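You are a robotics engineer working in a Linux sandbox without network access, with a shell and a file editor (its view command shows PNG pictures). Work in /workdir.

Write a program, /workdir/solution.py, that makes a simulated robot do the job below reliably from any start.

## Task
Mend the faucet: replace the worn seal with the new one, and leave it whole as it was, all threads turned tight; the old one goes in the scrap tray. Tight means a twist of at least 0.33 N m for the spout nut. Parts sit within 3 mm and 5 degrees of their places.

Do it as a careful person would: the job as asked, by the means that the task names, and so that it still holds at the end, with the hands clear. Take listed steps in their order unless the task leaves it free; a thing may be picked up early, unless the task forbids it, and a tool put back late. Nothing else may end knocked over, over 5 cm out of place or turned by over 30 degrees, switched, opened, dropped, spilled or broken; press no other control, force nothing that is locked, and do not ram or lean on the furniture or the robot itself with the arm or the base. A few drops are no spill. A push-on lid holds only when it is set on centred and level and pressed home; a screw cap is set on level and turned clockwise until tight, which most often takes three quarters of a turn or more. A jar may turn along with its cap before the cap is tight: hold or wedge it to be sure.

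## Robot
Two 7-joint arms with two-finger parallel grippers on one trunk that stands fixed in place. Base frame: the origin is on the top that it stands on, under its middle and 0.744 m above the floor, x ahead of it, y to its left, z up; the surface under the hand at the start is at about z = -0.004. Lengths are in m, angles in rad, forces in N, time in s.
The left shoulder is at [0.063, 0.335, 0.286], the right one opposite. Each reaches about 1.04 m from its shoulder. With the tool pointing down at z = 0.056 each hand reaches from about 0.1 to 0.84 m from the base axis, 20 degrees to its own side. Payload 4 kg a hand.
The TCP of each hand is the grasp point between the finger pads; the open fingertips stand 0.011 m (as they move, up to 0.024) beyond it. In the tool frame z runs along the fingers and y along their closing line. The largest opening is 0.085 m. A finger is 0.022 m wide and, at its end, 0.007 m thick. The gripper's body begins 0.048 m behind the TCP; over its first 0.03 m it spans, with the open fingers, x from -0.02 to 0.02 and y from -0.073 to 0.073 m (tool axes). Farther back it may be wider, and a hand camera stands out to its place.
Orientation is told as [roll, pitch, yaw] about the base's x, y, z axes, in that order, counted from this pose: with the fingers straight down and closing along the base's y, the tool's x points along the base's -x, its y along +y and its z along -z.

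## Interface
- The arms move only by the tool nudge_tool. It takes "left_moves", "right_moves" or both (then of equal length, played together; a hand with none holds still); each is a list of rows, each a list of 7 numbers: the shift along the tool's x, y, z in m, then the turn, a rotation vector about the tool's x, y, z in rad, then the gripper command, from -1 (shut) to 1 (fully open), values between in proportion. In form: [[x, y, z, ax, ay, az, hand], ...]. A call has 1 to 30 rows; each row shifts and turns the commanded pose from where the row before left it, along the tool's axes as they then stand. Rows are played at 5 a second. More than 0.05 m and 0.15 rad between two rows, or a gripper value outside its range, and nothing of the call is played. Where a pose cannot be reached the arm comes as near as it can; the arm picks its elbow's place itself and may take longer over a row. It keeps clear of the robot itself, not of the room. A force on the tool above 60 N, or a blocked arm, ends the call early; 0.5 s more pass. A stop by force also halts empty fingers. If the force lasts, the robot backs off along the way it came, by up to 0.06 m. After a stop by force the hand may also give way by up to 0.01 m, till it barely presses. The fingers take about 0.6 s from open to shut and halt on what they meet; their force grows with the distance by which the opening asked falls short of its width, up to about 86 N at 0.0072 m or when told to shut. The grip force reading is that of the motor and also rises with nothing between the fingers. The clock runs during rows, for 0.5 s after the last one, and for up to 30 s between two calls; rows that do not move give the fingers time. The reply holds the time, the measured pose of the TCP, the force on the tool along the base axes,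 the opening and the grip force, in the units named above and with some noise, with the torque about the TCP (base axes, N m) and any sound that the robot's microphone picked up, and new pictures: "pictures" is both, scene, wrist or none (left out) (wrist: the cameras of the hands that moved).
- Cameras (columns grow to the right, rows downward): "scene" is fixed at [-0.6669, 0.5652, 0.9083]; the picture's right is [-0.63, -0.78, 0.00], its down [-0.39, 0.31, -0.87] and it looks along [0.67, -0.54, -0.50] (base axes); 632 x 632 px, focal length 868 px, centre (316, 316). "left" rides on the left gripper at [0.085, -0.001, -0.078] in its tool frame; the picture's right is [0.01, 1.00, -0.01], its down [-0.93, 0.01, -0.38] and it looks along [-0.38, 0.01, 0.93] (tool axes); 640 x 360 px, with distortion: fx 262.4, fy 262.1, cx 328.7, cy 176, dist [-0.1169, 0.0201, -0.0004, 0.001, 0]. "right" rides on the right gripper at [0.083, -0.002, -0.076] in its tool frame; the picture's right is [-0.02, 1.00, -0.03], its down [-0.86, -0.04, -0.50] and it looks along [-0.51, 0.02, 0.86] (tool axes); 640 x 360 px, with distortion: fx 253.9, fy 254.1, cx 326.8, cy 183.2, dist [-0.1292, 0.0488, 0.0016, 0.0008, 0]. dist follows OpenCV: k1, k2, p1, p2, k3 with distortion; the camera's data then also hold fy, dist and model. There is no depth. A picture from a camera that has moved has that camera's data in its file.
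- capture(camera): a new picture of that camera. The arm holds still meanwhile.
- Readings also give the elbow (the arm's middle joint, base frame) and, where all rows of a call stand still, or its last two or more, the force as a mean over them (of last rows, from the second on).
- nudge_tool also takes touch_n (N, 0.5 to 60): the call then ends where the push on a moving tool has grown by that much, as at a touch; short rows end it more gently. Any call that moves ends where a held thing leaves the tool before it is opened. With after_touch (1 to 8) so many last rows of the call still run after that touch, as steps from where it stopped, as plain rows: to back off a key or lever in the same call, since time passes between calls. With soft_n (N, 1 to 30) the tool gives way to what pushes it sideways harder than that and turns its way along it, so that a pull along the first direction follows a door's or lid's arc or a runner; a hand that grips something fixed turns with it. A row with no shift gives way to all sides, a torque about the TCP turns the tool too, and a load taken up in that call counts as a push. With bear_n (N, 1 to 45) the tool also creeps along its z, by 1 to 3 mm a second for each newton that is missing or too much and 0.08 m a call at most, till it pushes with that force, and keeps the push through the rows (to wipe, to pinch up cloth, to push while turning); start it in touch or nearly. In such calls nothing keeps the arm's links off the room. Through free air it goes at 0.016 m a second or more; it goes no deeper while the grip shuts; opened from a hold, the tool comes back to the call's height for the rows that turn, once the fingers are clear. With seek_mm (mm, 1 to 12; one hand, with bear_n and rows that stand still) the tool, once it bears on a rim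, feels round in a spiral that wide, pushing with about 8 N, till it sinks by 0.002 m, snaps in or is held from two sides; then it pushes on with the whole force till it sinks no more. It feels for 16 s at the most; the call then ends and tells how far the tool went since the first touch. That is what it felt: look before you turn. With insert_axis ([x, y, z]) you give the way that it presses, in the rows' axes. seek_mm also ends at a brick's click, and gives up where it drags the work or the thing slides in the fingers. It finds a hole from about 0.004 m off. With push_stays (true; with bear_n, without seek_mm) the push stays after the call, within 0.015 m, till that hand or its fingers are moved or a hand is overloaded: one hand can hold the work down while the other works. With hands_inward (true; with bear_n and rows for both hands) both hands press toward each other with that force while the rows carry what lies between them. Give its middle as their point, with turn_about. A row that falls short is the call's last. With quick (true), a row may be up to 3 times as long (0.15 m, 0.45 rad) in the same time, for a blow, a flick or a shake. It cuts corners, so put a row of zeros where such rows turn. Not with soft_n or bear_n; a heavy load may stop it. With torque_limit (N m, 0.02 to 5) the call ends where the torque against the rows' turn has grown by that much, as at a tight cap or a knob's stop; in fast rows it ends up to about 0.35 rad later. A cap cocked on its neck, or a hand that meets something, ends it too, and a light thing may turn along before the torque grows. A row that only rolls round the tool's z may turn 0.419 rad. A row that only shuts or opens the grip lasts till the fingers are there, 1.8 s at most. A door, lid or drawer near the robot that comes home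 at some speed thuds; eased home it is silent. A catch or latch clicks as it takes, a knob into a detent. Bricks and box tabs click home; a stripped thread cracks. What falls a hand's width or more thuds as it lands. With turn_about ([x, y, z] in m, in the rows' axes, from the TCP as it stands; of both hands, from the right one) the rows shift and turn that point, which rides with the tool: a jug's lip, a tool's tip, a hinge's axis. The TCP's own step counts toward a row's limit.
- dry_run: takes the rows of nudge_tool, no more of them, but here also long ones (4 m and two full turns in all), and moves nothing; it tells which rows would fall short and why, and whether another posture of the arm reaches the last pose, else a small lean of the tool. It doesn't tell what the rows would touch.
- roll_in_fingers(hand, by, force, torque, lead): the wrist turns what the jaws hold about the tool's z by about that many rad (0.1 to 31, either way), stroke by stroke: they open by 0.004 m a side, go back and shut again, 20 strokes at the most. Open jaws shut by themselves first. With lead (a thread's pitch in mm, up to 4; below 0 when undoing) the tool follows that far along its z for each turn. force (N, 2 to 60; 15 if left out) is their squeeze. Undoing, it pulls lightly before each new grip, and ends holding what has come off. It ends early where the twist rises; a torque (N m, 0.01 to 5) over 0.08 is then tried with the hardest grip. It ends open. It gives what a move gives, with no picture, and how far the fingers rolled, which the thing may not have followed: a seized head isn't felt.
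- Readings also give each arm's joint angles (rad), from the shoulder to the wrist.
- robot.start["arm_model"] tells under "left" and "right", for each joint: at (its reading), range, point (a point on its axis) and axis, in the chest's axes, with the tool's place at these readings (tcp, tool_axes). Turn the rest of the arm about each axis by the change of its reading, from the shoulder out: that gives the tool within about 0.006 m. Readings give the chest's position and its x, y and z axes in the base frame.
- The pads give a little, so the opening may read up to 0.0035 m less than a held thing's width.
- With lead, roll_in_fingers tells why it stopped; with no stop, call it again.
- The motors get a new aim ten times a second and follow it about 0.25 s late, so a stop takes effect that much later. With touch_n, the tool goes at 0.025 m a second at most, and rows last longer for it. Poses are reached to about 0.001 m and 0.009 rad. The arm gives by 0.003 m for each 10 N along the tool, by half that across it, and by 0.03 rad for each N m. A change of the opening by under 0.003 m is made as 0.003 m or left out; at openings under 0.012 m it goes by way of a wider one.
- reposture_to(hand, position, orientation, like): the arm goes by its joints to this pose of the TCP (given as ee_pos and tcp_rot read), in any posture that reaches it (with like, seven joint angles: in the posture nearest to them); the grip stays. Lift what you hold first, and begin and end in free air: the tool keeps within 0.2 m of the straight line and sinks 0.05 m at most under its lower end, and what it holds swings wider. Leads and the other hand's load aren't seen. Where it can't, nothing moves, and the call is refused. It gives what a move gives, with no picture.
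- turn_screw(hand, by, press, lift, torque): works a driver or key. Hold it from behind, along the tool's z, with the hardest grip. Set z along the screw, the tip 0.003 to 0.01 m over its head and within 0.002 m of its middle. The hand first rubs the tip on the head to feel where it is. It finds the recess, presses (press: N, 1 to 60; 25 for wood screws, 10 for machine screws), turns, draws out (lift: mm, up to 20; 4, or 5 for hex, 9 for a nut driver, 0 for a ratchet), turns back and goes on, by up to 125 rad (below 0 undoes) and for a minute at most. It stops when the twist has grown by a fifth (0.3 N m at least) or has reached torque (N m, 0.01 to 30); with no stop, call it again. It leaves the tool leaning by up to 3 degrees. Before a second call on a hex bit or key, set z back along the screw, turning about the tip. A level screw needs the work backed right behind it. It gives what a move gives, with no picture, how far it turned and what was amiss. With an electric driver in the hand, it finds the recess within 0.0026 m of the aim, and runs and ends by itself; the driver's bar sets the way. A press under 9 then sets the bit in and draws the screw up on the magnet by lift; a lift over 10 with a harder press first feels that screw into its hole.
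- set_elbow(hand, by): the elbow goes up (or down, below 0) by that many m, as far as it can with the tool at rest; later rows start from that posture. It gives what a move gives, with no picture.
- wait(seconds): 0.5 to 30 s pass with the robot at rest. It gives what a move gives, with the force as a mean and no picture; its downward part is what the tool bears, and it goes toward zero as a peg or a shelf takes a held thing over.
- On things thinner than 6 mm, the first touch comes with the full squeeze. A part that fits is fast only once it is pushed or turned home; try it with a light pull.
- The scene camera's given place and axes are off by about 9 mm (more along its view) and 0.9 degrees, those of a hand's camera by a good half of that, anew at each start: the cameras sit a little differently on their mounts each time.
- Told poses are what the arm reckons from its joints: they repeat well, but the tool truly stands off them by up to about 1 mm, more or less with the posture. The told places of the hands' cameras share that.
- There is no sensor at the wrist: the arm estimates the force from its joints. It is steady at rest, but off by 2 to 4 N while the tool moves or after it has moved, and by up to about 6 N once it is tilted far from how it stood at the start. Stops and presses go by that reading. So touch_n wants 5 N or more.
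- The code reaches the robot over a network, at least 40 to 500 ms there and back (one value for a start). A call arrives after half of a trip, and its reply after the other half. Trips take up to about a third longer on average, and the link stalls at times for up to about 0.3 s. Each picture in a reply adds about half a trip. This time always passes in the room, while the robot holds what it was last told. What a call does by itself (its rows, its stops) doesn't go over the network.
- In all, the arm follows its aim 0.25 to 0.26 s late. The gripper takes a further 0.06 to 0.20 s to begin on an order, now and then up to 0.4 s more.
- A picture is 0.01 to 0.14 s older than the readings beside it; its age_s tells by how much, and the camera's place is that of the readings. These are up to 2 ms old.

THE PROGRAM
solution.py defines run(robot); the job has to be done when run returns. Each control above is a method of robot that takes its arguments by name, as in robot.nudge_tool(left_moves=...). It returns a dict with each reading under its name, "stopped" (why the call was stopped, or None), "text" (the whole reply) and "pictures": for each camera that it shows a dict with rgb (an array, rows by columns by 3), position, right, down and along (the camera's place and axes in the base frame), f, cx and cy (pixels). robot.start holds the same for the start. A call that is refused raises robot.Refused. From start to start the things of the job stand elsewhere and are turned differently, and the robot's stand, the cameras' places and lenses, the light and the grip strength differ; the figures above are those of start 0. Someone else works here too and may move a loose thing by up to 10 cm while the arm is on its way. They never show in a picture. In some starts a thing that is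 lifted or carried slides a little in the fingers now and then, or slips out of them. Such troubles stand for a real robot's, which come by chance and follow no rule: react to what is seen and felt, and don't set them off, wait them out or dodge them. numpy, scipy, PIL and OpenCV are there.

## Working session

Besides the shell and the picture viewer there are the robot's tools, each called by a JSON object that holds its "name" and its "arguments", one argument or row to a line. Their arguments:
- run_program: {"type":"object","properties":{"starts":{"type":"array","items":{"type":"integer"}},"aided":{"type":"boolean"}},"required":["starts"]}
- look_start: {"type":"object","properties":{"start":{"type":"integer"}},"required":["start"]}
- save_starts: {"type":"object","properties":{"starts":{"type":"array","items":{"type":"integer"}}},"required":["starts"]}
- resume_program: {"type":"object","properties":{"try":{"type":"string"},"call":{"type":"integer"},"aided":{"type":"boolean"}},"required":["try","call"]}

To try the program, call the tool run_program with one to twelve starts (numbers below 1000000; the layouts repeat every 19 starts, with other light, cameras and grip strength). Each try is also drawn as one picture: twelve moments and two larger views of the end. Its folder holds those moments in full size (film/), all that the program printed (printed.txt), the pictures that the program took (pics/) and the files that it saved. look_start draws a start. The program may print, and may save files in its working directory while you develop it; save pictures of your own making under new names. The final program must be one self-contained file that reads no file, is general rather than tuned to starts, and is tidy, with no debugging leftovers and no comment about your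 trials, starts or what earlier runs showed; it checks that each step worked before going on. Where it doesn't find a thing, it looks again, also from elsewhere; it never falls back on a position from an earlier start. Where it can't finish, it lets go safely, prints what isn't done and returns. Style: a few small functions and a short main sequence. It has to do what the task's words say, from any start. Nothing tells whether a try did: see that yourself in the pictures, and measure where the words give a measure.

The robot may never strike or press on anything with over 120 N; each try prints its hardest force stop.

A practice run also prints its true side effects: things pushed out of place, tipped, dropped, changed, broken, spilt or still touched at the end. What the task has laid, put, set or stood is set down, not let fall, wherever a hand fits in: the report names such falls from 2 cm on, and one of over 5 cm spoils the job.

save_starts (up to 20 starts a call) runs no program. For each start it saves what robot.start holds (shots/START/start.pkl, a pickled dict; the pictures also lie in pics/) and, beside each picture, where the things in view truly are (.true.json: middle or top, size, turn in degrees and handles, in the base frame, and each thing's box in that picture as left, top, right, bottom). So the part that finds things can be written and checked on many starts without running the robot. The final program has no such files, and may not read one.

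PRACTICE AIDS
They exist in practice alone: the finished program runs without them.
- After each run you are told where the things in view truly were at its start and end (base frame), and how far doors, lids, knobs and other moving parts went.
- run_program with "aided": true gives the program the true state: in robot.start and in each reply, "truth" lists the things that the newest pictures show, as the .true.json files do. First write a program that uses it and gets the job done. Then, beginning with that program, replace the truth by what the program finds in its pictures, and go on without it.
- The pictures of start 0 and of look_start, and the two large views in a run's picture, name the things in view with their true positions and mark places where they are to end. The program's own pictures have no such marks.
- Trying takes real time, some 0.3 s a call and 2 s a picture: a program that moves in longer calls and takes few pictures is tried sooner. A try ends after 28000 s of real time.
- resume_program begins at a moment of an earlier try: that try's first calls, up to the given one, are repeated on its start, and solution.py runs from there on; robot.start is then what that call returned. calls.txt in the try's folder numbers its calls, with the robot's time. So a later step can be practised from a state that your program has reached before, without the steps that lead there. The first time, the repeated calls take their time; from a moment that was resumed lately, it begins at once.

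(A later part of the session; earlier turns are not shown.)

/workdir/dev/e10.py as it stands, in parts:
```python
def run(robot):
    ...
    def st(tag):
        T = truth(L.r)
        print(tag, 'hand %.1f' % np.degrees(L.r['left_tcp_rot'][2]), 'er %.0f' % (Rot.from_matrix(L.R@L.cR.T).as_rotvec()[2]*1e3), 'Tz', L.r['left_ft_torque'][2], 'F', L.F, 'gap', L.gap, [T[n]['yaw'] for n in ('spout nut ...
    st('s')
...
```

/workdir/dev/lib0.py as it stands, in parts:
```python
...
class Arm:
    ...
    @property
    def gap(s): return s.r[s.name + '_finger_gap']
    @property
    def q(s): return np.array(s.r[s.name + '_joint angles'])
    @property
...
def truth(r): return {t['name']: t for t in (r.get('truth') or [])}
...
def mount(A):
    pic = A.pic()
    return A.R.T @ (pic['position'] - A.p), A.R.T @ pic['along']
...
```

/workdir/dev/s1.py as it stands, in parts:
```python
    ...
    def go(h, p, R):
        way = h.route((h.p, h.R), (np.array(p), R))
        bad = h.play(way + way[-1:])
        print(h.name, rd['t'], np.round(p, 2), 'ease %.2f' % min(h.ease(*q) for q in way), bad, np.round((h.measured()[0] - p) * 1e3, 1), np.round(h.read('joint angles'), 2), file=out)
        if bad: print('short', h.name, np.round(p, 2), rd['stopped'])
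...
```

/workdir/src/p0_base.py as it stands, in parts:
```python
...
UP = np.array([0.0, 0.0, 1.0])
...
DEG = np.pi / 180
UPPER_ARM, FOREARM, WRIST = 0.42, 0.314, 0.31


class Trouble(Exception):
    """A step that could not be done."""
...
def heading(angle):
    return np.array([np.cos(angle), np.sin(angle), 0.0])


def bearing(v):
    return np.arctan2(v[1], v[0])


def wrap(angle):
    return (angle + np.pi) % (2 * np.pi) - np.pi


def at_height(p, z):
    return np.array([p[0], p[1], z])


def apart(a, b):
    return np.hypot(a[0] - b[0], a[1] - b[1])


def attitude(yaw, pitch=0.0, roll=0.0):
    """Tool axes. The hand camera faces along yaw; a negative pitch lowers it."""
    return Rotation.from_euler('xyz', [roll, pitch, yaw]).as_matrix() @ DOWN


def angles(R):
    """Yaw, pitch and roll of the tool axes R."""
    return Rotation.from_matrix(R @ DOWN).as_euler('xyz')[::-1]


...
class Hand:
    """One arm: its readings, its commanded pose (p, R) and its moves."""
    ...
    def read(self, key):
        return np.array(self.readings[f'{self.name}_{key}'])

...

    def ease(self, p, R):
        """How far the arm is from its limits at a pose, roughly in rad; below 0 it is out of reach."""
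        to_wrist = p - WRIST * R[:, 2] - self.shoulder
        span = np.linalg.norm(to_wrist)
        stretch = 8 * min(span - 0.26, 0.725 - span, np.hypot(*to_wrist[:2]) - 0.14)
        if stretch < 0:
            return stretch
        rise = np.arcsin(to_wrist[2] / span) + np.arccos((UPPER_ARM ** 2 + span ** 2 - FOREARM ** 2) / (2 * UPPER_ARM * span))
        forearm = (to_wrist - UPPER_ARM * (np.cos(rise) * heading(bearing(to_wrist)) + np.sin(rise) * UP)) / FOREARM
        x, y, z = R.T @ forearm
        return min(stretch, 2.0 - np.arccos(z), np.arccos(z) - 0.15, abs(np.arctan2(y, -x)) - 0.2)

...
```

```bash
cd /workdir; python - <<'E'
s=open('src/p0_base.py').read()
i=s.index("    def ease(self")
s=s[:i]+'''    def joints(self, p, R):
        """The joint angles that give a pose with the elbow straight up."""
        mirror = np.diag([1, self.side, 1])
        wrist = mirror @ (p - WRIST * R[:, 2] - self.shoulder)
        bend = np.arccos(np.clip((wrist @ wrist - UPPER_ARM ** 2 - FOREARM ** 2) / (2 * UPPER_ARM * FOREARM), -1, 1))
        lean = np.arctan2(np.hypot(*wrist[:2]), wrist[2]) - np.arctan2(np.sin(bend), UPPER_ARM / FOREARM + np.cos(bend))
        forearm = Rotation.from_euler('yz', [lean + bend, bearing(wrist)]).as_matrix()
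        rest = forearm.T @ mirror @ R @ mirror
        return np.array([bearing(wrist), lean, 0, bend, -bearing(rest[:, 2]), np.arccos(rest[2, 2]), bearing(rest[2])])

    def ease(self, p, R):
        """How far the joints are from their ends at a pose, in rad; below 0 it is out of reach."""
        q = self.joints(p, R)
        return min(np.min(q - JOINTS_FROM), np.min(JOINTS_TO - q))

    def route(self, start, goal):
        """Poses that swing the wrist round the arm's base and wind the hand the way that its last joint can go."""
        def coordinates(p, R):
            wrist = p - WRIST * R[:, 2] - self.shoulder
            return np.array([np.hypot(*wrist[:2]), bearing(wrist), p[2], *angles(R)])

        def pose(u):
            R = attitude(*u[3:])
            return at_height(self.shoulder + u[0] * heading(u[1]) + WRIST * R[:, 2], u[2]), R

        a, b = coordinates(*start), coordinates(*goal)
        b[3] = a[3] + wrap(b[3] - a[3])
        twists = np.unwrap([self.read('joint angles')[6]] + [self.joints(*pose(u))[6] for u in np.linspace(a, b, 9)])
        b[3] += self.side * (twists[-1] - wrap(twists[-1]))
        rough = np.array([pose(u)[0] for u in np.linspace(a, b, 9)])
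        length = 8 * np.linalg.norm(np.diff(rough, axis=0), axis=1).max()
        count = 1 + int(max(length / 0.042, np.abs(b[3:] - a[3:]).sum() / 0.145))
        return [pose(u) for u in np.linspace(a, b, count + 1)[1:]]
'''
s=s.replace("UPPER_ARM, FOREARM, WRIST = 0.42, 0.314, 0.31\n","UPPER_ARM, FOREARM, WRIST = 0.42, 0.314, 0.31\nJOINTS_FROM = np.array([-2.6, -0.15, -3, 0.35, -2.8, 0.15, -2.85])\nJOINTS_TO = np.array([2.6, 2.1, 3, 2.45, 2.8, 2.0, 2.85])\n")
open('src/p0_base.py','w').write(s)
E
cat > src/p1_view.py <<'E'


# ---------------------------------------------------------------- pictures

class View:
    """A hand camera's picture and where it was taken from."""

    def __init__(self, hand, picture):
        self.hand, self.rgb = hand, picture['rgb'].astype(np.float32)
        self.focal = np.array([picture['f'], picture.get('fy', picture['f'])])
        self.middle = np.array([picture['cx'], picture['cy']])
        self.lens = picture.get('dist', np.zeros(5))
        self.told = np.array(picture['position']), np.column_stack([picture[k] for k in ('right', 'down', 'along')])

    def camera(self):
        place, axes = self.told
        return place + axes @ self.hand.mount[:3], axes @ Rotation.from_rotvec(self.hand.mount[3:]).as_matrix()

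    def project(self, points):
        """Pixels of points; far outside the picture for points that the lens does not take in."""
        place, axes = self.camera()
        x, y, z = np.moveaxis((points - place) @ axes, -1, 0)
        x, y = x / np.maximum(z, 1e-4), y / np.maximum(z, 1e-4)
        k1, k2, p1, p2, k3 = self.lens
        r2 = x * x + y * y
        gain = 1 + r2 * (k1 + r2 * (k2 + r2 * k3)) + 2 * (p1 * y + p2 * x)
        pixels = np.stack([x * gain + p2 * r2, y * gain + p1 * r2], -1) * self.focal + self.middle
        seen = (r2 < 6) & (1 + r2 * (3 * k1 + r2 * (5 * k2 + 7 * r2 * k3)) > 0.2)
        return np.where(seen[..., None], pixels, -9999)

    def sample(self, points, image=None):
        """The picture's values at a grid of points, NaN outside the picture."""
        pixels = self.project(points).astype(np.float32)
        return cv2.remap(self.rgb if image is None else image, pixels, None, cv2.INTER_LINEAR, borderValue=[np.nan] * 4)


def level_grid(centre, half, step):
    """A square of points round centre; the first index runs along x, the second along y."""
    ticks = np.arange(-round(half / step), round(half / step) + 1) * step
    return centre + np.stack([*np.meshgrid(ticks, ticks, indexing='ij'), np.zeros((len(ticks),) * 2)], -1)


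def tint(rgb):
    """Log ratios of red and of blue to green, which shading hardly changes."""
    logs = np.log(rgb + 8)
    return logs[..., ::2] - logs[..., 1:2]
E
cat > dev/ds.py <<'E'
import pickle, glob, types, sys, re
import numpy as np
np.set_printoptions(precision=3, suppress=True, linewidth=200)
for f in sorted(glob.glob('/workdir/src/p*.py')): exec(compile(open(f).read(), f, 'exec'))
def fake(name, pose=None, q=None):
    rd = {name + '_ee_pos': [0.3, 0, 0.4], name + '_tcp_rot': [0, 0, 0], name + '_joint angles': [0] * 7, name + '_finger_gap': 0.085}
    return Hand(None, name, rd)
def load(f):
    raw = pickle.load(open(f, 'rb'))
    H = {n: fake(n) for n in ('left', 'right')}
    V = []; T = {}
    for r in raw:
        h = H[r['hand']]
        h.readings[h.name + '_ee_pos'] = r['pose'][0]; h.readings[h.name + '_tcp_rot'] = angles(r['pose'][1])[::-1]
        h.readings[h.name + '_finger_gap'] = r.get('gap', 0.085)
        v = View(h, r['pic']); v.tag = r['tag']; v.raw = r; v.pose = r['pose']; v.truth = {t['name']: t for t in r['truth'] or []}
        V.append(v)
        for k, t in v.truth.items():
            if 'centre' in t or k not in T: T.setdefault(k + ('' if 'centre' in t else ' top'), t)
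    return V, T, H
def surveys():
    for f in sorted(glob.glob('/workdir/runs/01[56]*/views.pkl')):
        n = int(re.search(r'start(\d+)', f).group(1))
        if n != 72: yield (n, *load(f))
def mont(ims, nc, out):
    ims = [np.nan_to_num(i).clip(0, 255).astype(np.uint8) for i in ims]
    ims = [np.dstack([i] * 3) if i.ndim == 2 else i for i in ims]
    while len(ims) % nc: ims.append(ims[0] * 0)
    cv2.imwrite(out, np.vstack([np.hstack(ims[i:i + nc]) for i in range(0, len(ims), nc)])[..., ::-1])
def label(im, s):
    im = np.ascontiguousarray(np.nan_to_num(im).clip(0, 255).astype(np.uint8)); cv2.putText(im, str(s), (2, 11), 0, 0.4, (255, 255, 0)); return im
E
cat > /tmp/t.py <<'E'
exec(open('/workdir/dev/ds.py').read())
ims=[]
for n,V,T,H in surveys():
    if n==57:
        for v in V[:12:3]+V[1:2]: print(v.hand.name, v.raw['q'], v.hand.joints(*v.pose))
    c=np.array(T['worn seal']['centre']); z0=T['leaflet']['foot_top_z'][0]
    s=(T['faucet lever']['foot_top_z'][1]-z0)/0.216
    dot=at_height(c,z0+0.2015*s)
    v=V[7]
    def col(p,h): 
        x=v.sample(level_grid(np.array(p),h,h/4)).reshape(-1,3); return np.nanmedian(x,0)
    tr=T.get('scrap tray top')['top']
    tab=np.nanmedian(v.sample(level_grid(np.array([0.25,0,z0]),0.25,0.01)).reshape(-1,3),0)
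    print(n,'tab',tab.round(),tint(tab),'tray',tint(col(tr,0.02)),'dot',tint(col(dot,0.001)),'slab',tint(col(at_height(c,z0+0.05),0.06)), np.round(v.lens,2), v.focal[0].round())
    ims.append(label(v.sample(level_grid(np.array([0.33,-0.05,z0]),0.47,0.003))[::-1,::-1],n))
mont(ims,5,'/workdir/v/a.png')
E
python /tmp/t.py
```

```text
Traceback (most recent call last):
  File "/tmp/t.py", line 12, in <module>
    tr=T.get('scrap tray top')['top']
       ~~~~~~~~~~~~~~~~~~~~~~~^^^^^^^
TypeError: 'NoneType' object is not subscriptable
```

View /workdir/v/a.png

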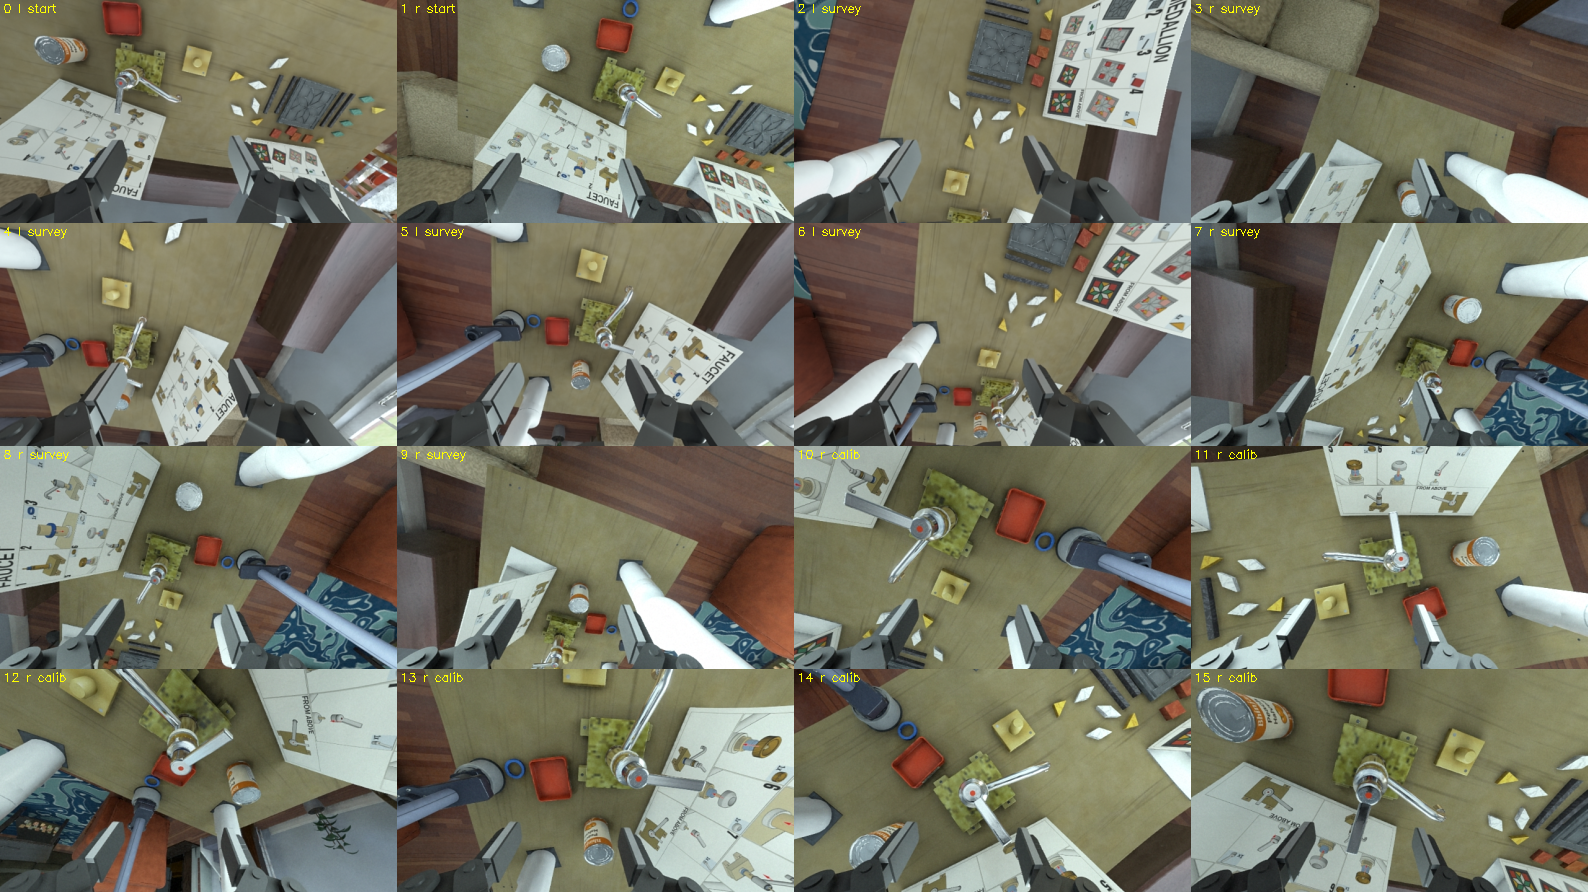

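```bash
cd /workdir; python - <<'E'
s=open('dev/ds.py').read()
s=s.replace("""        for k, t in v.truth.items():
            if 'centre' in t or k not in T: T.setdefault(k + ('' if 'centre' in t else ' top'), t)
""","""        for t in r['truth'] or []: T.setdefault(t['name'] + ('' if 'centre' in t else ' top'), t)
""")
s+='''def facts(T):
    c = np.array(T['worn seal']['centre']); z0 = T['leaflet']['foot_top_z'][0]
    s = (T['faucet lever']['foot_top_z'][1] - z0) / 0.216
    return at_height(c, z0 + 0.2015 * s), z0, s
'''
open('dev/ds.py','w').write(s)
E
python /tmp/t.py
```

```text
1 tab [140. 122.  99.] [ 0.128 -0.202] tray [0.809 0.024] dot [-0.072 -0.024] slab [ 0.012 -0.29 ] [-0.12  0.03 -0.   -0.    0.  ] 258.0
10 tab [114.  98.  84.] [ 0.138 -0.145] tray [ 0.899 -0.079] dot [ 0.004 -0.005] slab [ 0.053 -0.368] [-0.08  0.02 -0.   -0.    0.  ] 247.0
4 tab [128. 120.  93.] [ 0.066 -0.237] tray [ 0.852 -0.202] dot [-0.098  0.041] slab [ 0.012 -0.286] [-0.08  0.01  0.    0.    0.  ] 253.0
7 tab [114. 113.  83.] [ 0.005 -0.287] tray [ 0.86  -0.345] dot [-0.004 -0.26 ] slab [-0.041 -0.443] [-0.07  0.03  0.    0.    0.  ] 227.0
left [ 0.461  0.218 -0.29   1.428  0.061  1.503  2.395] [-0.687  0.204  0.     1.431 -0.     1.506 -2.455]
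right [ 0.731 -0.028  1.03   1.431  0.192  1.672 -1.25 ] [ 0.309  0.012  0.     1.401 -0.168  1.676  1.241]
right [ 0.651  0.578  1.002  0.878 -0.499  1.887 -1.468] [-0.223  0.491  0.     0.844 -0.004  1.811  1.789]
right [ 1.635  0.552  0.737  1.26   0.073  1.426 -1.524] [-1.225  0.495  0.     1.237 -0.426  1.501  1.809]
right [ 1.974 -0.564  1.059  1.581  0.503  1.827  2.292] [-0.112 -0.051  0.     1.554 -0.002  1.64  -3.029]
57 tab [162. 135. 117.] [ 0.172 -0.133] tray [0.881 0.053] dot [ 0.685 -0.035] slab [ 0.03  -0.426] [-0.13  0.04 -0.    0.    0.  ] 288.0
59 tab [119. 110.  82.] [ 0.075 -0.265] tray [ 0.853 -0.177] dot [-0.032  0.104] slab [ 0.038 -0.228] [-0.12  0.02  0.   -0.    0.  ] 312.0
60 tab [129. 115.  85.] [ 0.113 -0.276] tray [0.906 0.016] dot [0.218 0.021] slab [ 0.086 -0.364] [-0.09  0.02 -0.   -0.    0.  ] 228.0
62 tab [139. 140. 113.] [-0.002 -0.198] tray [0.638 0.075] dot [0.151 0.065] slab [-0.01  -0.229] [-0.13  0.02 -0.   -0.    0.  ] 264.0
63 tab [157. 131.  99.] [ 0.172 -0.262] tray [ 0.877 -0.095] dot [ 0.755 -0.131] slab [ 0.094 -0.241] [-0.06  0.02  0.   -0.    0.  ] 261.0
65 tab [110.  98.  83.] [ 0.11  -0.151] tray [0.88  0.014] dot [-0.06   0.113] slab [ 0.046 -0.317] [-0.07  0.01 -0.    0.    0.  ] 244.0
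66 tab [92. 80. 63.] [ 0.128 -0.215] tray [0.786 0.036] dot [0.006 0.018] slab [ 0.012 -0.277] [-0.14  0.05  0.   -0.    0.  ] 266.0
68 tab [140. 123.  93.] [ 0.116 -0.261] tray [0.971 0.063] dot [0.112 0.027] slab [ 0.079 -0.288] [-0.13  0.04  0.   -0.    0.  ] 272.0
69 tab [122. 105.  87.] [ 0.137 -0.176] tray [0.844 0.015] dot [0.006 0.051] slab [ 0.085 -0.297] [-0.14  0.04  0.    0.    0.  ] 288.0
71 tab [144. 111.  96.] [ 0.244 -0.134] tray [ 0.966 -0.091] dot [0.147 0.012] slab [ 0.169 -0.197] [-0.12  0.02 -0.    0.    0.  ] 266.0
73 tab [147. 123. 106.] [ 0.17  -0.133] tray [ 0.852 -0.012] dot [ 0.043 -0.113] slab [0.244 0.079] [-0.12  0.03  0.   -0.    0.  ] 269.0
```

```bash
cd /workdir; sed -i 's/mirror = np.diag(\[1, self.side, 1\])/mirror = np.diag([1, -self.side, 1])/' src/p0_base.py; python /tmp/t.py | grep -E "^(left|right)"; cat > /tmp/t2.py <<'E'
exec(open('/workdir/dev/ds.py').read())
ims=[]
for n,V,T,H in surveys():
    dot,z0,s=facts(T)
    if len(V)>14: V=V[:6]+V[7:9]+V[10:]
    V=(V+V[-1:])[:14]
    ims+=[label(v.sample(level_grid(dot,0.025,0.0005)),n if i==0 else '') for i,v in enumerate(V)]
mont(ims,14,'/workdir/v/b.png')
E
python /tmp/t2.py
```

```text
left [ 0.461  0.218 -0.29   1.428  0.061  1.503  2.395] [ 0.687  0.204  0.     1.431 -0.     1.506  2.455]
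right [ 0.731 -0.028  1.03   1.431  0.192  1.672 -1.25 ] [-0.309  0.012  0.     1.401  0.168  1.676 -1.241]
right [ 0.651  0.578  1.002  0.878 -0.499  1.887 -1.468] [ 0.223  0.491  0.     0.844  0.004  1.811 -1.789]
right [ 1.635  0.552  0.737  1.26   0.073  1.426 -1.524] [ 1.225  0.495  0.     1.237  0.426  1.501 -1.809]
right [ 1.974 -0.564  1.059  1.581  0.503  1.827  2.292] [ 0.112 -0.051  0.     1.554  0.002  1.64   3.029]
```

View /workdir/v/b.png

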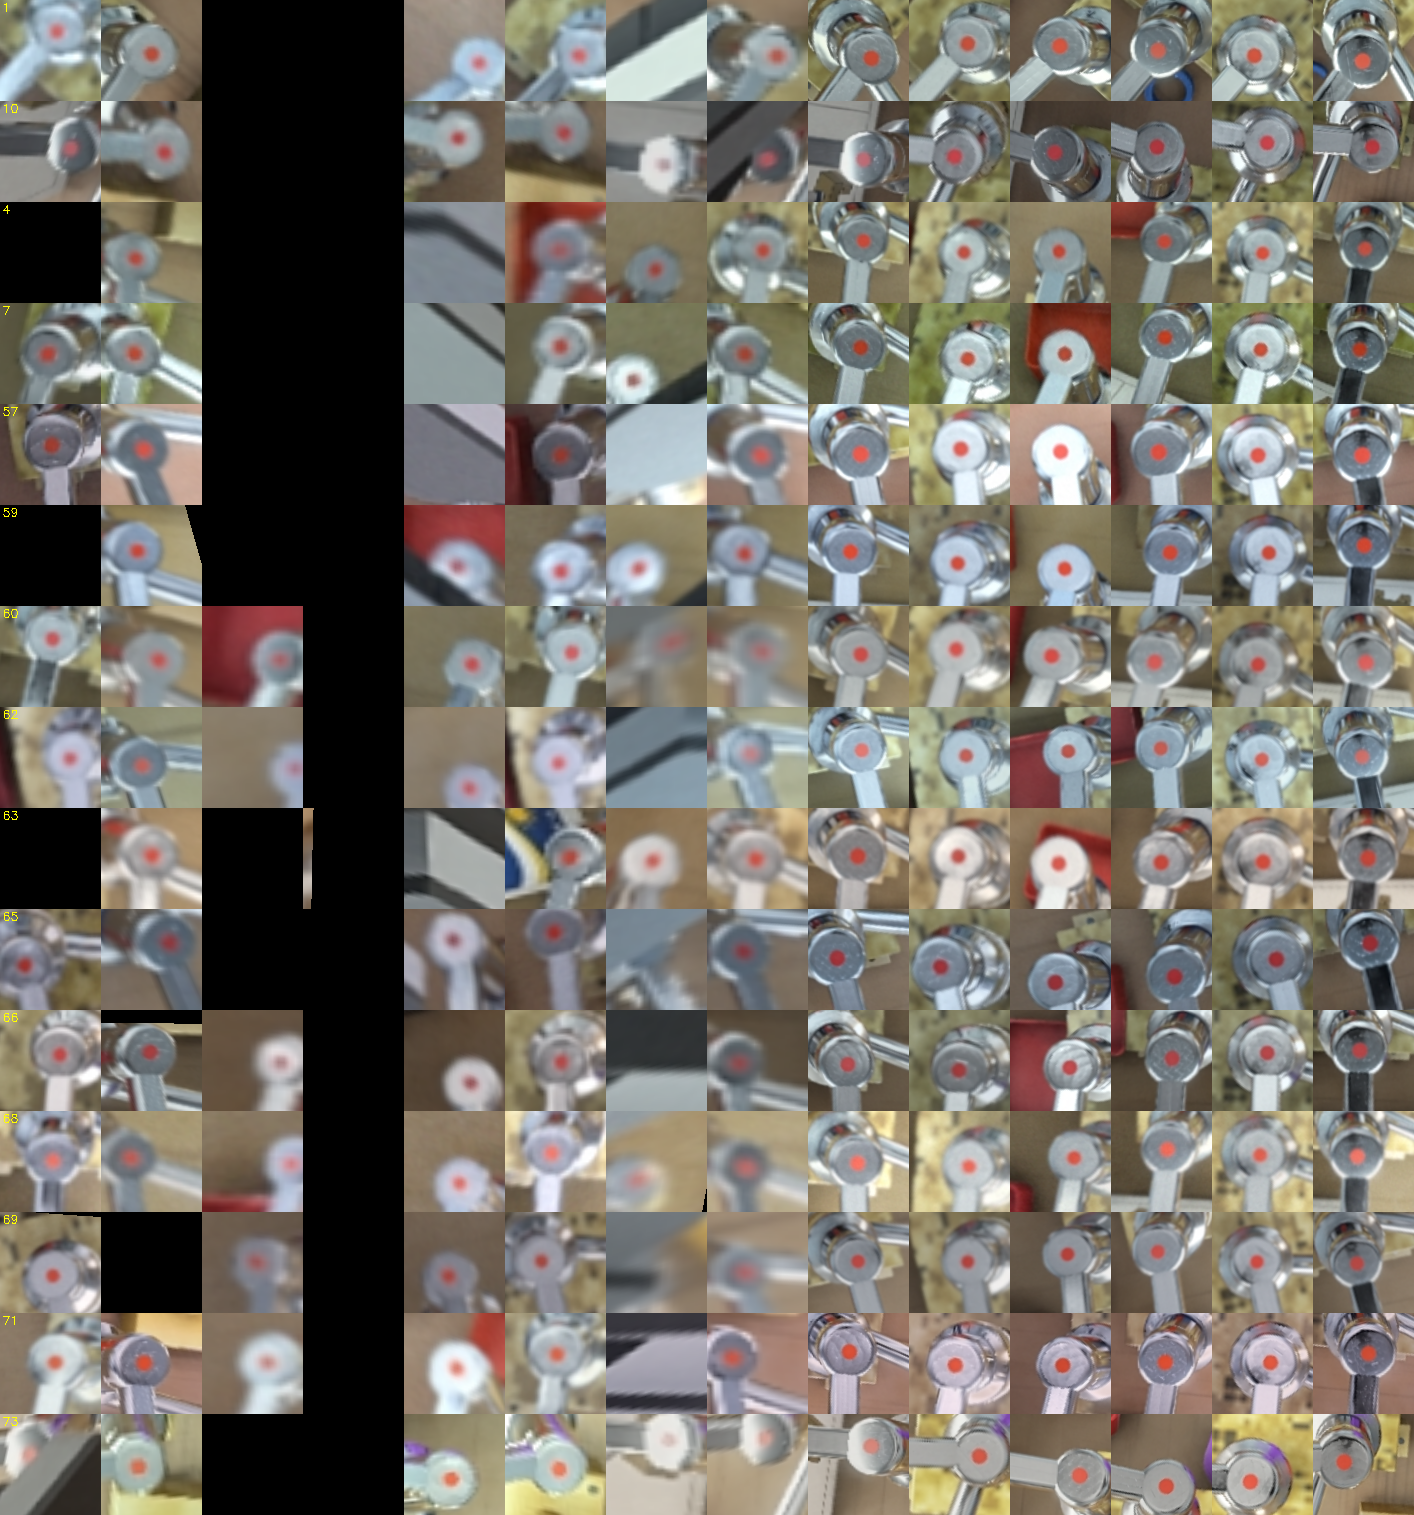

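```bash
cd /workdir; cat > src/p2_find.py <<'E'


def disc(outer, inner=-1.0):
    """A round or ring-shaped mask, radii in cells."""
    ticks = np.arange(-int(outer), int(outer) + 1)
    radius = np.hypot(ticks, ticks[:, None])
    return ((radius <= outer) & (radius > inner)).astype(np.uint8)


def blur(image, cells):
    return cv2.GaussianBlur(image, (0, 0), cells)


def peak(score):
    return np.unravel_index(np.nanargmax(score), score.shape)


# ---------------------------------------------------------------- finding the faucet

def dot_likeness(view, grid, step):
    """How much each point of a level grid looks like the lever's red dot on its grey hub."""
    red, blue = np.moveaxis(np.nan_to_num(tint(view.sample(grid))), -1, 0)
    coloured = blur(np.maximum(red, np.abs(blue) - 0.1), 0.0015 / step)
    return blur(red, 0.0015 / step) - cv2.dilate(coloured, disc(0.009 / step, 0.007 / step))


def dot_candidates(views):
    """Places where most pictures agree on a red dot at the lever's height, best first."""
    grid = level_grid(at_height(BENCH, 0.192), 0.5, 0.0015)
    votes = sum(blur(cv2.dilate(dot_likeness(v, grid, 0.0015).clip(0.1, 0.4) - 0.1, disc(10)), 5) for v in views)
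    for _ in range(3):
        place = grid[peak(votes)]
        yield place, votes.max()
        votes[np.linalg.norm(grid - place, axis=-1) < 0.05] = 0


def dot_pixel(view, near, reach):
    """The pixel of the red dot within reach of a point, or None."""
    grid = level_grid(near, reach + 0.01, 0.0005)
    likeness = dot_likeness(view, grid, 0.0005) * (np.linalg.norm(grid - near, axis=-1) < reach)
    if likeness.max() < 0.15:
        return None
    centre = grid[peak(likeness)]
    for _ in range(2):
        patch = level_grid(centre, 0.007, 0.00025)
        rgb = view.sample(patch)
        red = rgb[..., 0] - rgb[..., 1]
        red -= np.median(red[disc(28, 23) > 0])
        weight = (red / np.median(red[disc(28, 8) < disc(28)]) - 0.2).clip(0, 0.6) * disc(28)
        if not weight.sum() > 0:
            return None
        centre = np.tensordot(weight, patch) / weight.sum()
    return view.project(centre)


def calibrate(views, dot, reach):
    """Fits the dot's place and the cameras' true seats on the hands; gives the dot and the views that agree."""
    seen = [(view, pixel) for view in views if (pixel := dot_pixel(view, dot, reach)) is not None]
    hands = list(dict.fromkeys(view.hand for view in views))

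    def misses(x):
        for hand, mount in zip(hands, x[3:].reshape(-1, 6)):
            hand.mount = mount * ([0.004] * 3 + [0.007] * 3)
        return [(view.project(dot + 0.02 * x[:3]) - pixel) / 0.5 for view, pixel in seen]

    fit = optimize.least_squares(lambda x: np.concatenate([np.arcsinh(np.ravel(misses(x)) / 2) * 2, x]), np.zeros(3 + 6 * len(hands)))
    calibrate.m = misses(fit.x)
    return dot + 0.02 * fit.x[:3], [view for (view, _), miss in zip(seen, misses(fit.x)) if np.linalg.norm(miss) < 5]
E
sed -i 's/^UPPER_ARM, FOREARM, WRIST/BENCH = np.array([0.35, -0.1, 0.0])\nUPPER_ARM, FOREARM, WRIST/' src/p0_base.py
cat > /tmp/t.py <<'E'
exec(open('/workdir/dev/ds.py').read())
import time
for n,V,T,H in surveys():
    dot,z0,s=facts(T); t=time.time()
    S=[v for v in V if v.tag!='calib']
    C=list(dot_candidates(S))
    d1,a=calibrate(S,C[0][0],0.03)
    d2,b=calibrate(V,d1,0.02)
    print(n,[(round(apart(p,dot)*1e3),round(float(x),2)) for p,x in C],((d1-dot)*1e3).round(1),len(a),((d2-dot)*1e3).round(1),len(b),len(calibrate.m),'rms px %.2f'%(0.5*np.sqrt(np.mean(np.square(calibrate.m)))),(V[-1].hand.mount*1e3).round(1),round(time.time()-t,1))
E
python /tmp/t.py
```

```text
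1 [(7, 1.11), (495, 0.17), (350, 0.16)] [0.7 1.2 0.9] 5 [ 0.4  1.2 -2.2] 11 11 rms px 0.15 [ 2.2 -4.6  5.4  3.4  1.   8.4] 0.6
10 [(6, 1.29), (366, 0.2), (286, 0.19)] [ 0.2  1.1 -3.4] 5 [-0.2  0.4 -2.6] 11 11 rms px 0.15 [-3.7  0.1 -0.4 -2.  -5.6  6.1] 0.6
4 [(10, 0.72), (671, 0.41), (57, 0.29)] [-0.6 -0.1 -9.1] 5 [-0.6 -0.  -3.1] 11 11 rms px 0.12 [ -0.4  -0.7 -10.1  -1.2  -1.    1.2] 0.5
7 [(5, 1.28), (301, 0.19), (479, 0.12)] [ 0.8 -0.5 -9.8] 7 [ 0.2 -0.2 -3.2] 13 13 rms px 0.13 [  2.4  -2.3 -10.6 -10.5   3.5  -1.7] 0.5
57 [(1, 1.1), (392, 0.28), (390, 0.23)] [-1.9 -0.1  0.7] 4 [-1.1 -0.5 -2.5] 10 10 rms px 0.24 [-0.6 -2.8  2.8 -2.1  5.6  7.5] 0.4
59 [(5, 1.12), (309, 0.23), (268, 0.1)] [ 0.7 -0.3 -2.3] 5 [ 0.7 -0.1 -2.8] 11 11 rms px 0.16 [-0.6  3.9 -3.  -0.5  1.7 -0.4] 0.4
60 [(6, 1.29), (316, 0.12), (45, 0.11)] [-0.2  0.1 -2.8] 7 [ 0.3 -0.8 -2.3] 13 13 rms px 0.28 [-0.5 -2.9  3.5  2.4 -5.   1.9] 0.4
62 [(1, 0.75), (50, 0.26), (336, 0.1)] [  0.9   1.5 -11.6] 5 [ 0.5  0.6 -3.9] 12 12 rms px 0.29 [ 1.3 -1.2 -6.9  1.9 -5.8 -3.8] 0.4
63 [(2, 1.07), (300, 0.24), (344, 0.18)] [ 0.7  0.9 -2.3] 4 [ 0.1  0.3 -2.7] 10 10 rms px 0.19 [-2.9 -1.3  3.6 -3.6  7.4  1.6] 0.4
65 [(7, 1.04), (335, 0.08), (398, 0.06)] [ 0.6 -0.  -0.5] 5 [ 0.3 -0.8 -3.1] 11 11 rms px 0.19 [-4.6  5.3 10.5  1.6 -4.1  0.4] 0.4
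66 [(1, 1.13), (51, 0.47), (350, 0.19)] [-0.3  0.8 -5.8] 5 [ 0.3  0.3 -2.4] 11 11 rms px 0.21 [ 0.6  3.4  2.6 -4.6 -0.3 -5.3] 0.4
68 [(6, 0.96), (381, 0.12), (44, 0.07)] [  0.8   0.6 -11.5] 6 [ 0.   0.4 -3.8] 13 13 rms px 0.19 [ 2.1  0.9 -2.5  1.   5.5  0.2] 0.4
69 [(6, 0.86), (489, 0.16), (260, 0.02)] [ 0.4 -0.1 -6.7] 5 [ 0.7 -0.4 -3.5] 11 11 rms px 0.13 [ 1.6  0.1 -4.8  1.4  3.5 -6.6] 0.4
71 [(3, 1.42), (53, 0.19), (387, 0.15)] [-1.7  0.4 -7.9] 6 [-0.7 -0.1 -2.9] 12 12 rms px 0.23 [-4.9  0.3 -4.2 -9.4  7.4 -3.8] 0.5
73 [(5, 0.88), (273, 0.26), (286, 0.11)] [ 2.1 -0.6 -4.7] 5 [ 0.6  0.7 -2.7] 11 11 rms px 0.27 [ 8.9  2.2  2.9 -3.6  5.4 -6. ] 0.5
```

```bash
cd /workdir; cat >> src/p2_find.py <<'E'


def rod_likeness(view, roots, ends, radius):
    """How clearly the picture shows both sides of each of some straight rods."""
    line = roots[:, None] + (ends - roots)[:, None] * np.linspace(0, 1, 24)[:, None]
    across = np.cross((ends - roots)[:, None], line - view.camera()[0])
    across /= np.linalg.norm(across, axis=-1, keepdims=True)
    sides = []
    for side in across, -across:
        step = view.sample(line + (radius + 0.001) * side) - view.sample(line + (radius - 0.001) * side)
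        sides.append(np.linalg.norm(step.reshape(len(line), 3, 8, 3).mean(2), axis=-1))
    return np.nan_to_num((sides[0] * sides[1]) ** 0.25).mean(1)


def rod_bearing(views, dot, rod, scale=0.97):
    """The direction in which the lever or the spout leaves the faucet's axis."""
    (near, low), (far, high), radius = rod
    bearings = np.arange(0, 360, 0.25) * DEG
    out = np.array([heading(b) for b in bearings])
    roots, ends = (dot + scale * (r * out + (z - DOT_Z) * UP) for r, z in ((near, low), (far, high)))
    score = ndimage.gaussian_filter1d(sum(rod_likeness(v, roots, ends, scale * radius) for v in views), 4, mode='wrap')
    rod_bearing.score = score
    return bearings[score.argmax()]
E
sed -i 's/^UPPER_ARM, FOREARM, WRIST/DOT_Z = 0.1985\nUPPER_ARM, FOREARM, WRIST/' src/p0_base.py
cat > /tmp/t.py <<'E'
exec(open('/workdir/dev/ds.py').read())
D=[]
for n,V,T,H in surveys():
    dot,z0,s=facts(T)
    S=[v for v in V if v.tag!='calib']
    d1,a=calibrate(S,next(dot_candidates(S))[0],0.03)
    d2,b=calibrate(V,d1,0.02)
    D.append((n,[v for v in V if v.tag=='calib'],d2,s,(T['faucet lever']['yaw']+90)*DEG,T['spout']['yaw']*DEG))
for name,k,x0,(near,far) in (('lever',4,[0.197,0.21,0.007],(0.028,0.078)),('spout',5,[0.108,0.137,0.009],(0.045,0.125))):
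    def f(x):
        t=0
        for d in D:
            out=heading(d[k])[None]; s=d[3]
            t+=sum(rod_likeness(v,d[2]+s*(near*out+(x[0]-DOT_Z)*UP),d[2]+s*(far*out+(x[1]-DOT_Z)*UP),s*x[2])[0] for v in d[1])
        return -t
    r=optimize.minimize(f,x0,method='Nelder-Mead',options=dict(xatol=1e-4,initial_simplex=np.vstack([x0,x0+np.diag([.004,.004,.001])])))
    print(name,r.x*1e3,r.fun,f(x0))
ims=[]
for n,V,d,s,phi,sig in D[:3]:
    for v in V:
        g=level_grid(np.array([0.04,0,0]),0.065,0.0005)
        g[...,2]=(g[...,0]-0.016).clip(0)*0.26
        ims.append(v.sample(d+s*g@Rotation.from_rotvec([0,0,phi]).as_matrix().T)[:,80:-80])
mont(ims,18,'/workdir/v/a.png')
E
python /tmp/t.py
```

```text
lever [200.43  212.79    7.143] -735.3659057617188 -658.69855
spout [113.097 145.496   6.359] -653.9014282226562 -496.19498
```

View /workdir/v/a.png

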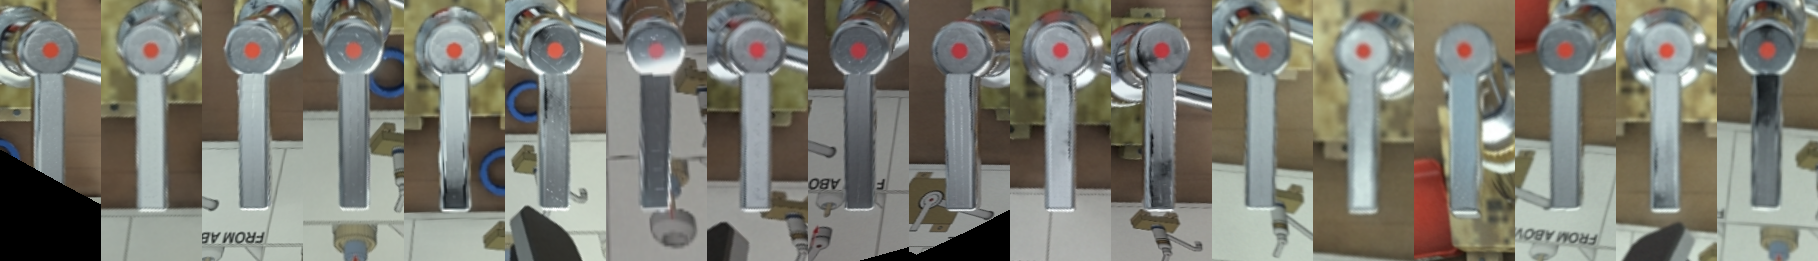

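```bash
cd /workdir; cat > /tmp/t2.py <<'E'
exec(open('/workdir/dev/ds.py').read())
ims=[]
for n,V,T,H in surveys():
    if n not in (57,59,71): continue
    dot,z0,s=facts(T)
    S=[v for v in V if v.tag!='calib']
    d1,a=calibrate(S,next(dot_candidates(S))[0],0.03)
    d,b=calibrate(V,d1,0.02)
    sig=T['spout']['yaw']*DEG
    nrm=heading(sig+np.pi/2)
    def side(v):
        w=v.camera()[0]-d+0.07*UP; return abs(w@nrm)/np.linalg.norm(w)**2
    for v in sorted(b,key=side)[-2:]:
        r=np.arange(-0.04,0.2,0.0005); z=np.arange(0.21,0.04,-0.0005)
        g=d+s*(r[None,:,None]*heading(sig)+(z[:,None,None]-DOT_Z)*UP)
        im=np.nan_to_num(v.sample(g))
        im[20::40,::4]=(0,255,0); im[::4,::40]=(0,255,0)
        ims.append(im)
mont(ims,3,'/workdir/v/a.png')
E
python /tmp/t2.py
```

```text
(no output)
```

View /workdir/v/a.png

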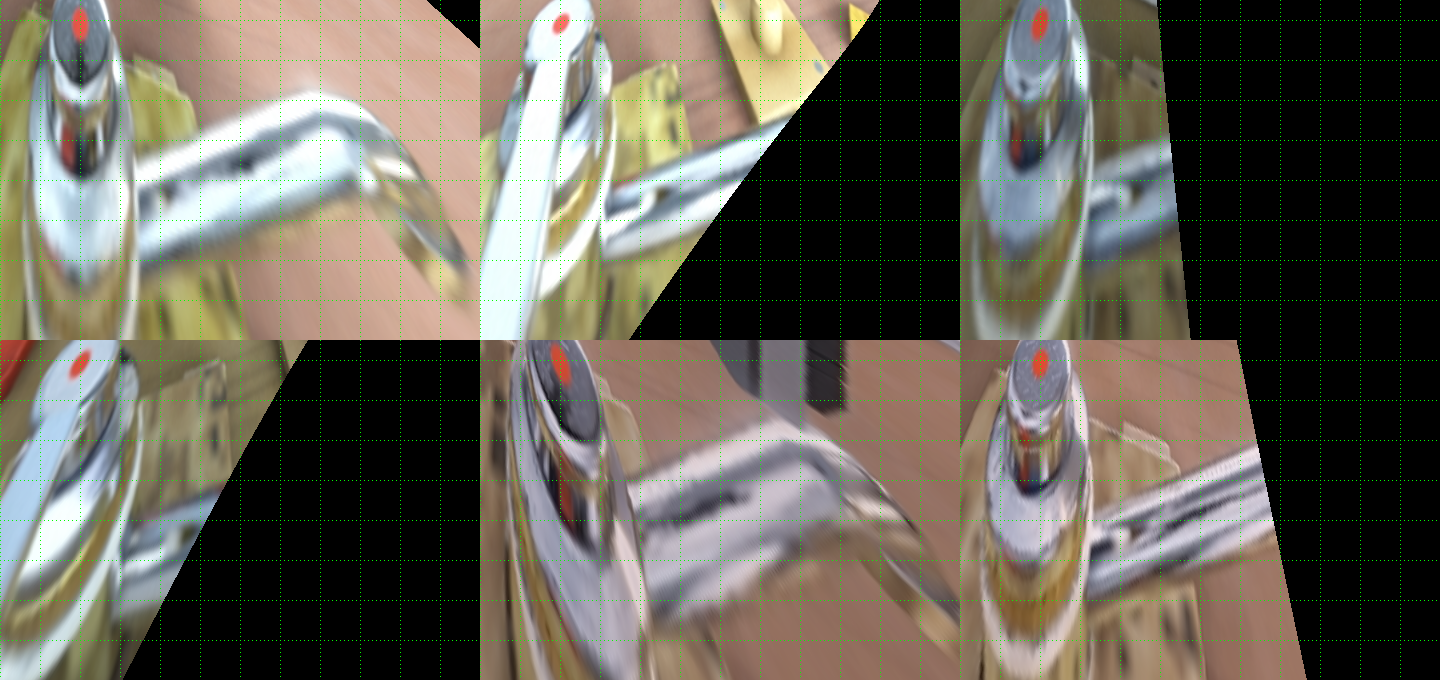

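```bash
cd /workdir; cat > /tmp/t.py <<'E'
exec(open('/workdir/dev/ds.py').read())
LEV=((0.028,0.200),(0.078,0.2125),0.007); SP=((0.045,0.109),(0.12,0.140),0.0092)
def margin():
    s=rod_bearing.score; i=s.argmax(); o=np.roll(s,-i)[80:-80].max(); return '%.2f'%(o/s.max())
for n,V,T,H in surveys():
    dot,z0,s=facts(T)
    phi,sig=(T['faucet lever']['yaw']+90)*DEG,T['spout']['yaw']*DEG
    S=[v for v in V if v.tag!='calib']
    d1,a=calibrate(S,next(dot_candidates(S))[0],0.03)
    o=[n,'|']
    for rod,t in (LEV,phi),(SP,sig): o+=['%.1f'%(wrap(rod_bearing(a,d1,rod)-t)/DEG),margin()]
    d2,b=calibrate(V,d1,0.02); o+=['|']
    for rod,t in (LEV,phi),(SP,sig): o+=['%.1f'%(wrap(rod_bearing(b,d2,rod,s)-t)/DEG),margin()]
    print(*o)
E
python /tmp/t.py
```

```text
1 | -0.3 0.47 0.8 0.66 | -0.3 0.44 0.8 0.59
10 | -0.8 0.65 0.8 0.60 | -0.2 0.45 0.5 0.51
4 | -0.5 0.55 0.8 0.57 | -0.8 0.47 0.0 0.49
7 | 0.5 0.57 0.3 0.56 | 0.5 0.45 0.5 0.45
57 | -1.0 0.52 0.2 0.54 | -0.5 0.42 0.0 0.48
59 | -1.8 0.63 0.0 0.69 | -0.8 0.47 -0.2 0.69
60 | 0.5 0.56 0.3 0.74 | 0.0 0.53 0.5 0.69
62 | 0.3 0.51 0.8 0.67 | 0.3 0.49 0.5 0.61
63 | -0.3 0.58 -2.0 0.56 | 0.0 0.45 -1.0 0.56
65 | -0.8 0.57 -0.5 0.47 | -0.3 0.47 0.2 0.51
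66 | -0.8 0.43 -0.8 0.55 | -0.5 0.40 -0.5 0.53
68 | -1.5 0.58 -0.5 0.72 | -0.7 0.53 -0.2 0.60
69 | -0.3 0.52 0.0 0.69 | -0.8 0.48 -0.2 0.67
71 | -1.0 0.43 -1.0 0.61 | -0.8 0.45 0.0 0.56
73 | -1.7 0.55 0.3 0.73 | -0.8 0.44 0.3 0.53
```

```bash
cd /workdir; cat > src/p3_room.py <<'E'


# ---------------------------------------------------------------- free space

def bench_colour(views):
    """The most common tint and its brightness in one camera's pictures of the bench."""
    rgb = np.concatenate([v.sample(level_grid(BENCH * 0.7, 0.3, 0.006), blur(v.rgb, 1.5)).reshape(-1, 3) for v in views])
    rgb = rgb[np.isfinite(rgb[:, 0])]
    tints = tint(rgb)
    warm = tints[:, 0] - tints[:, 1] > 0.15
    counts, reds, blues = np.histogram2d(*tints[warm].T, bins=120, range=[[-0.6, 0.6], [-0.9, 0.3]])
    i, j = peak(blur(counts, 2))
    rgb = rgb[np.linalg.norm(tints - [reds[i], blues[j]], axis=1) < 0.06]
    return np.median(rgb / rgb[:, 1:2], axis=0) * np.median(rgb[:, 1])


def bare_bench(view, colour):
    """1 where the picture shows nothing but the bench top."""
    smooth = blur(view.rgb, 1.2)
    off = tint(smooth) - tint(colour)
    hue = tint(colour) / np.linalg.norm(tint(colour))
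    light = np.log((smooth[..., 1] + 8) / (colour[1] + 8))
    return off @ hue, off @ [-hue[1], hue[0]], light
E
cat > /tmp/t.py <<'E'
exec(open('/workdir/dev/ds.py').read())
ims=[]
for n,V,T,H in surveys():
    if n not in (10,57,62,66,73,63): continue
    v=V[7] if n!=57 else V[5]
    col=bench_colour([u for u in V if u.hand is v.hand])
    a,b,l=bare_bench(v,col)
    ims+=[cv2.resize(x.astype(np.float32),None,fx=0.62,fy=0.62,interpolation=cv2.INTER_AREA) for x in (label(v.rgb,n),128+a*600,128+b*1200,128+l*150)]
mont(ims,4,'/workdir/v/a.png')
E
python /tmp/t.py
```

```text
(no output)
```

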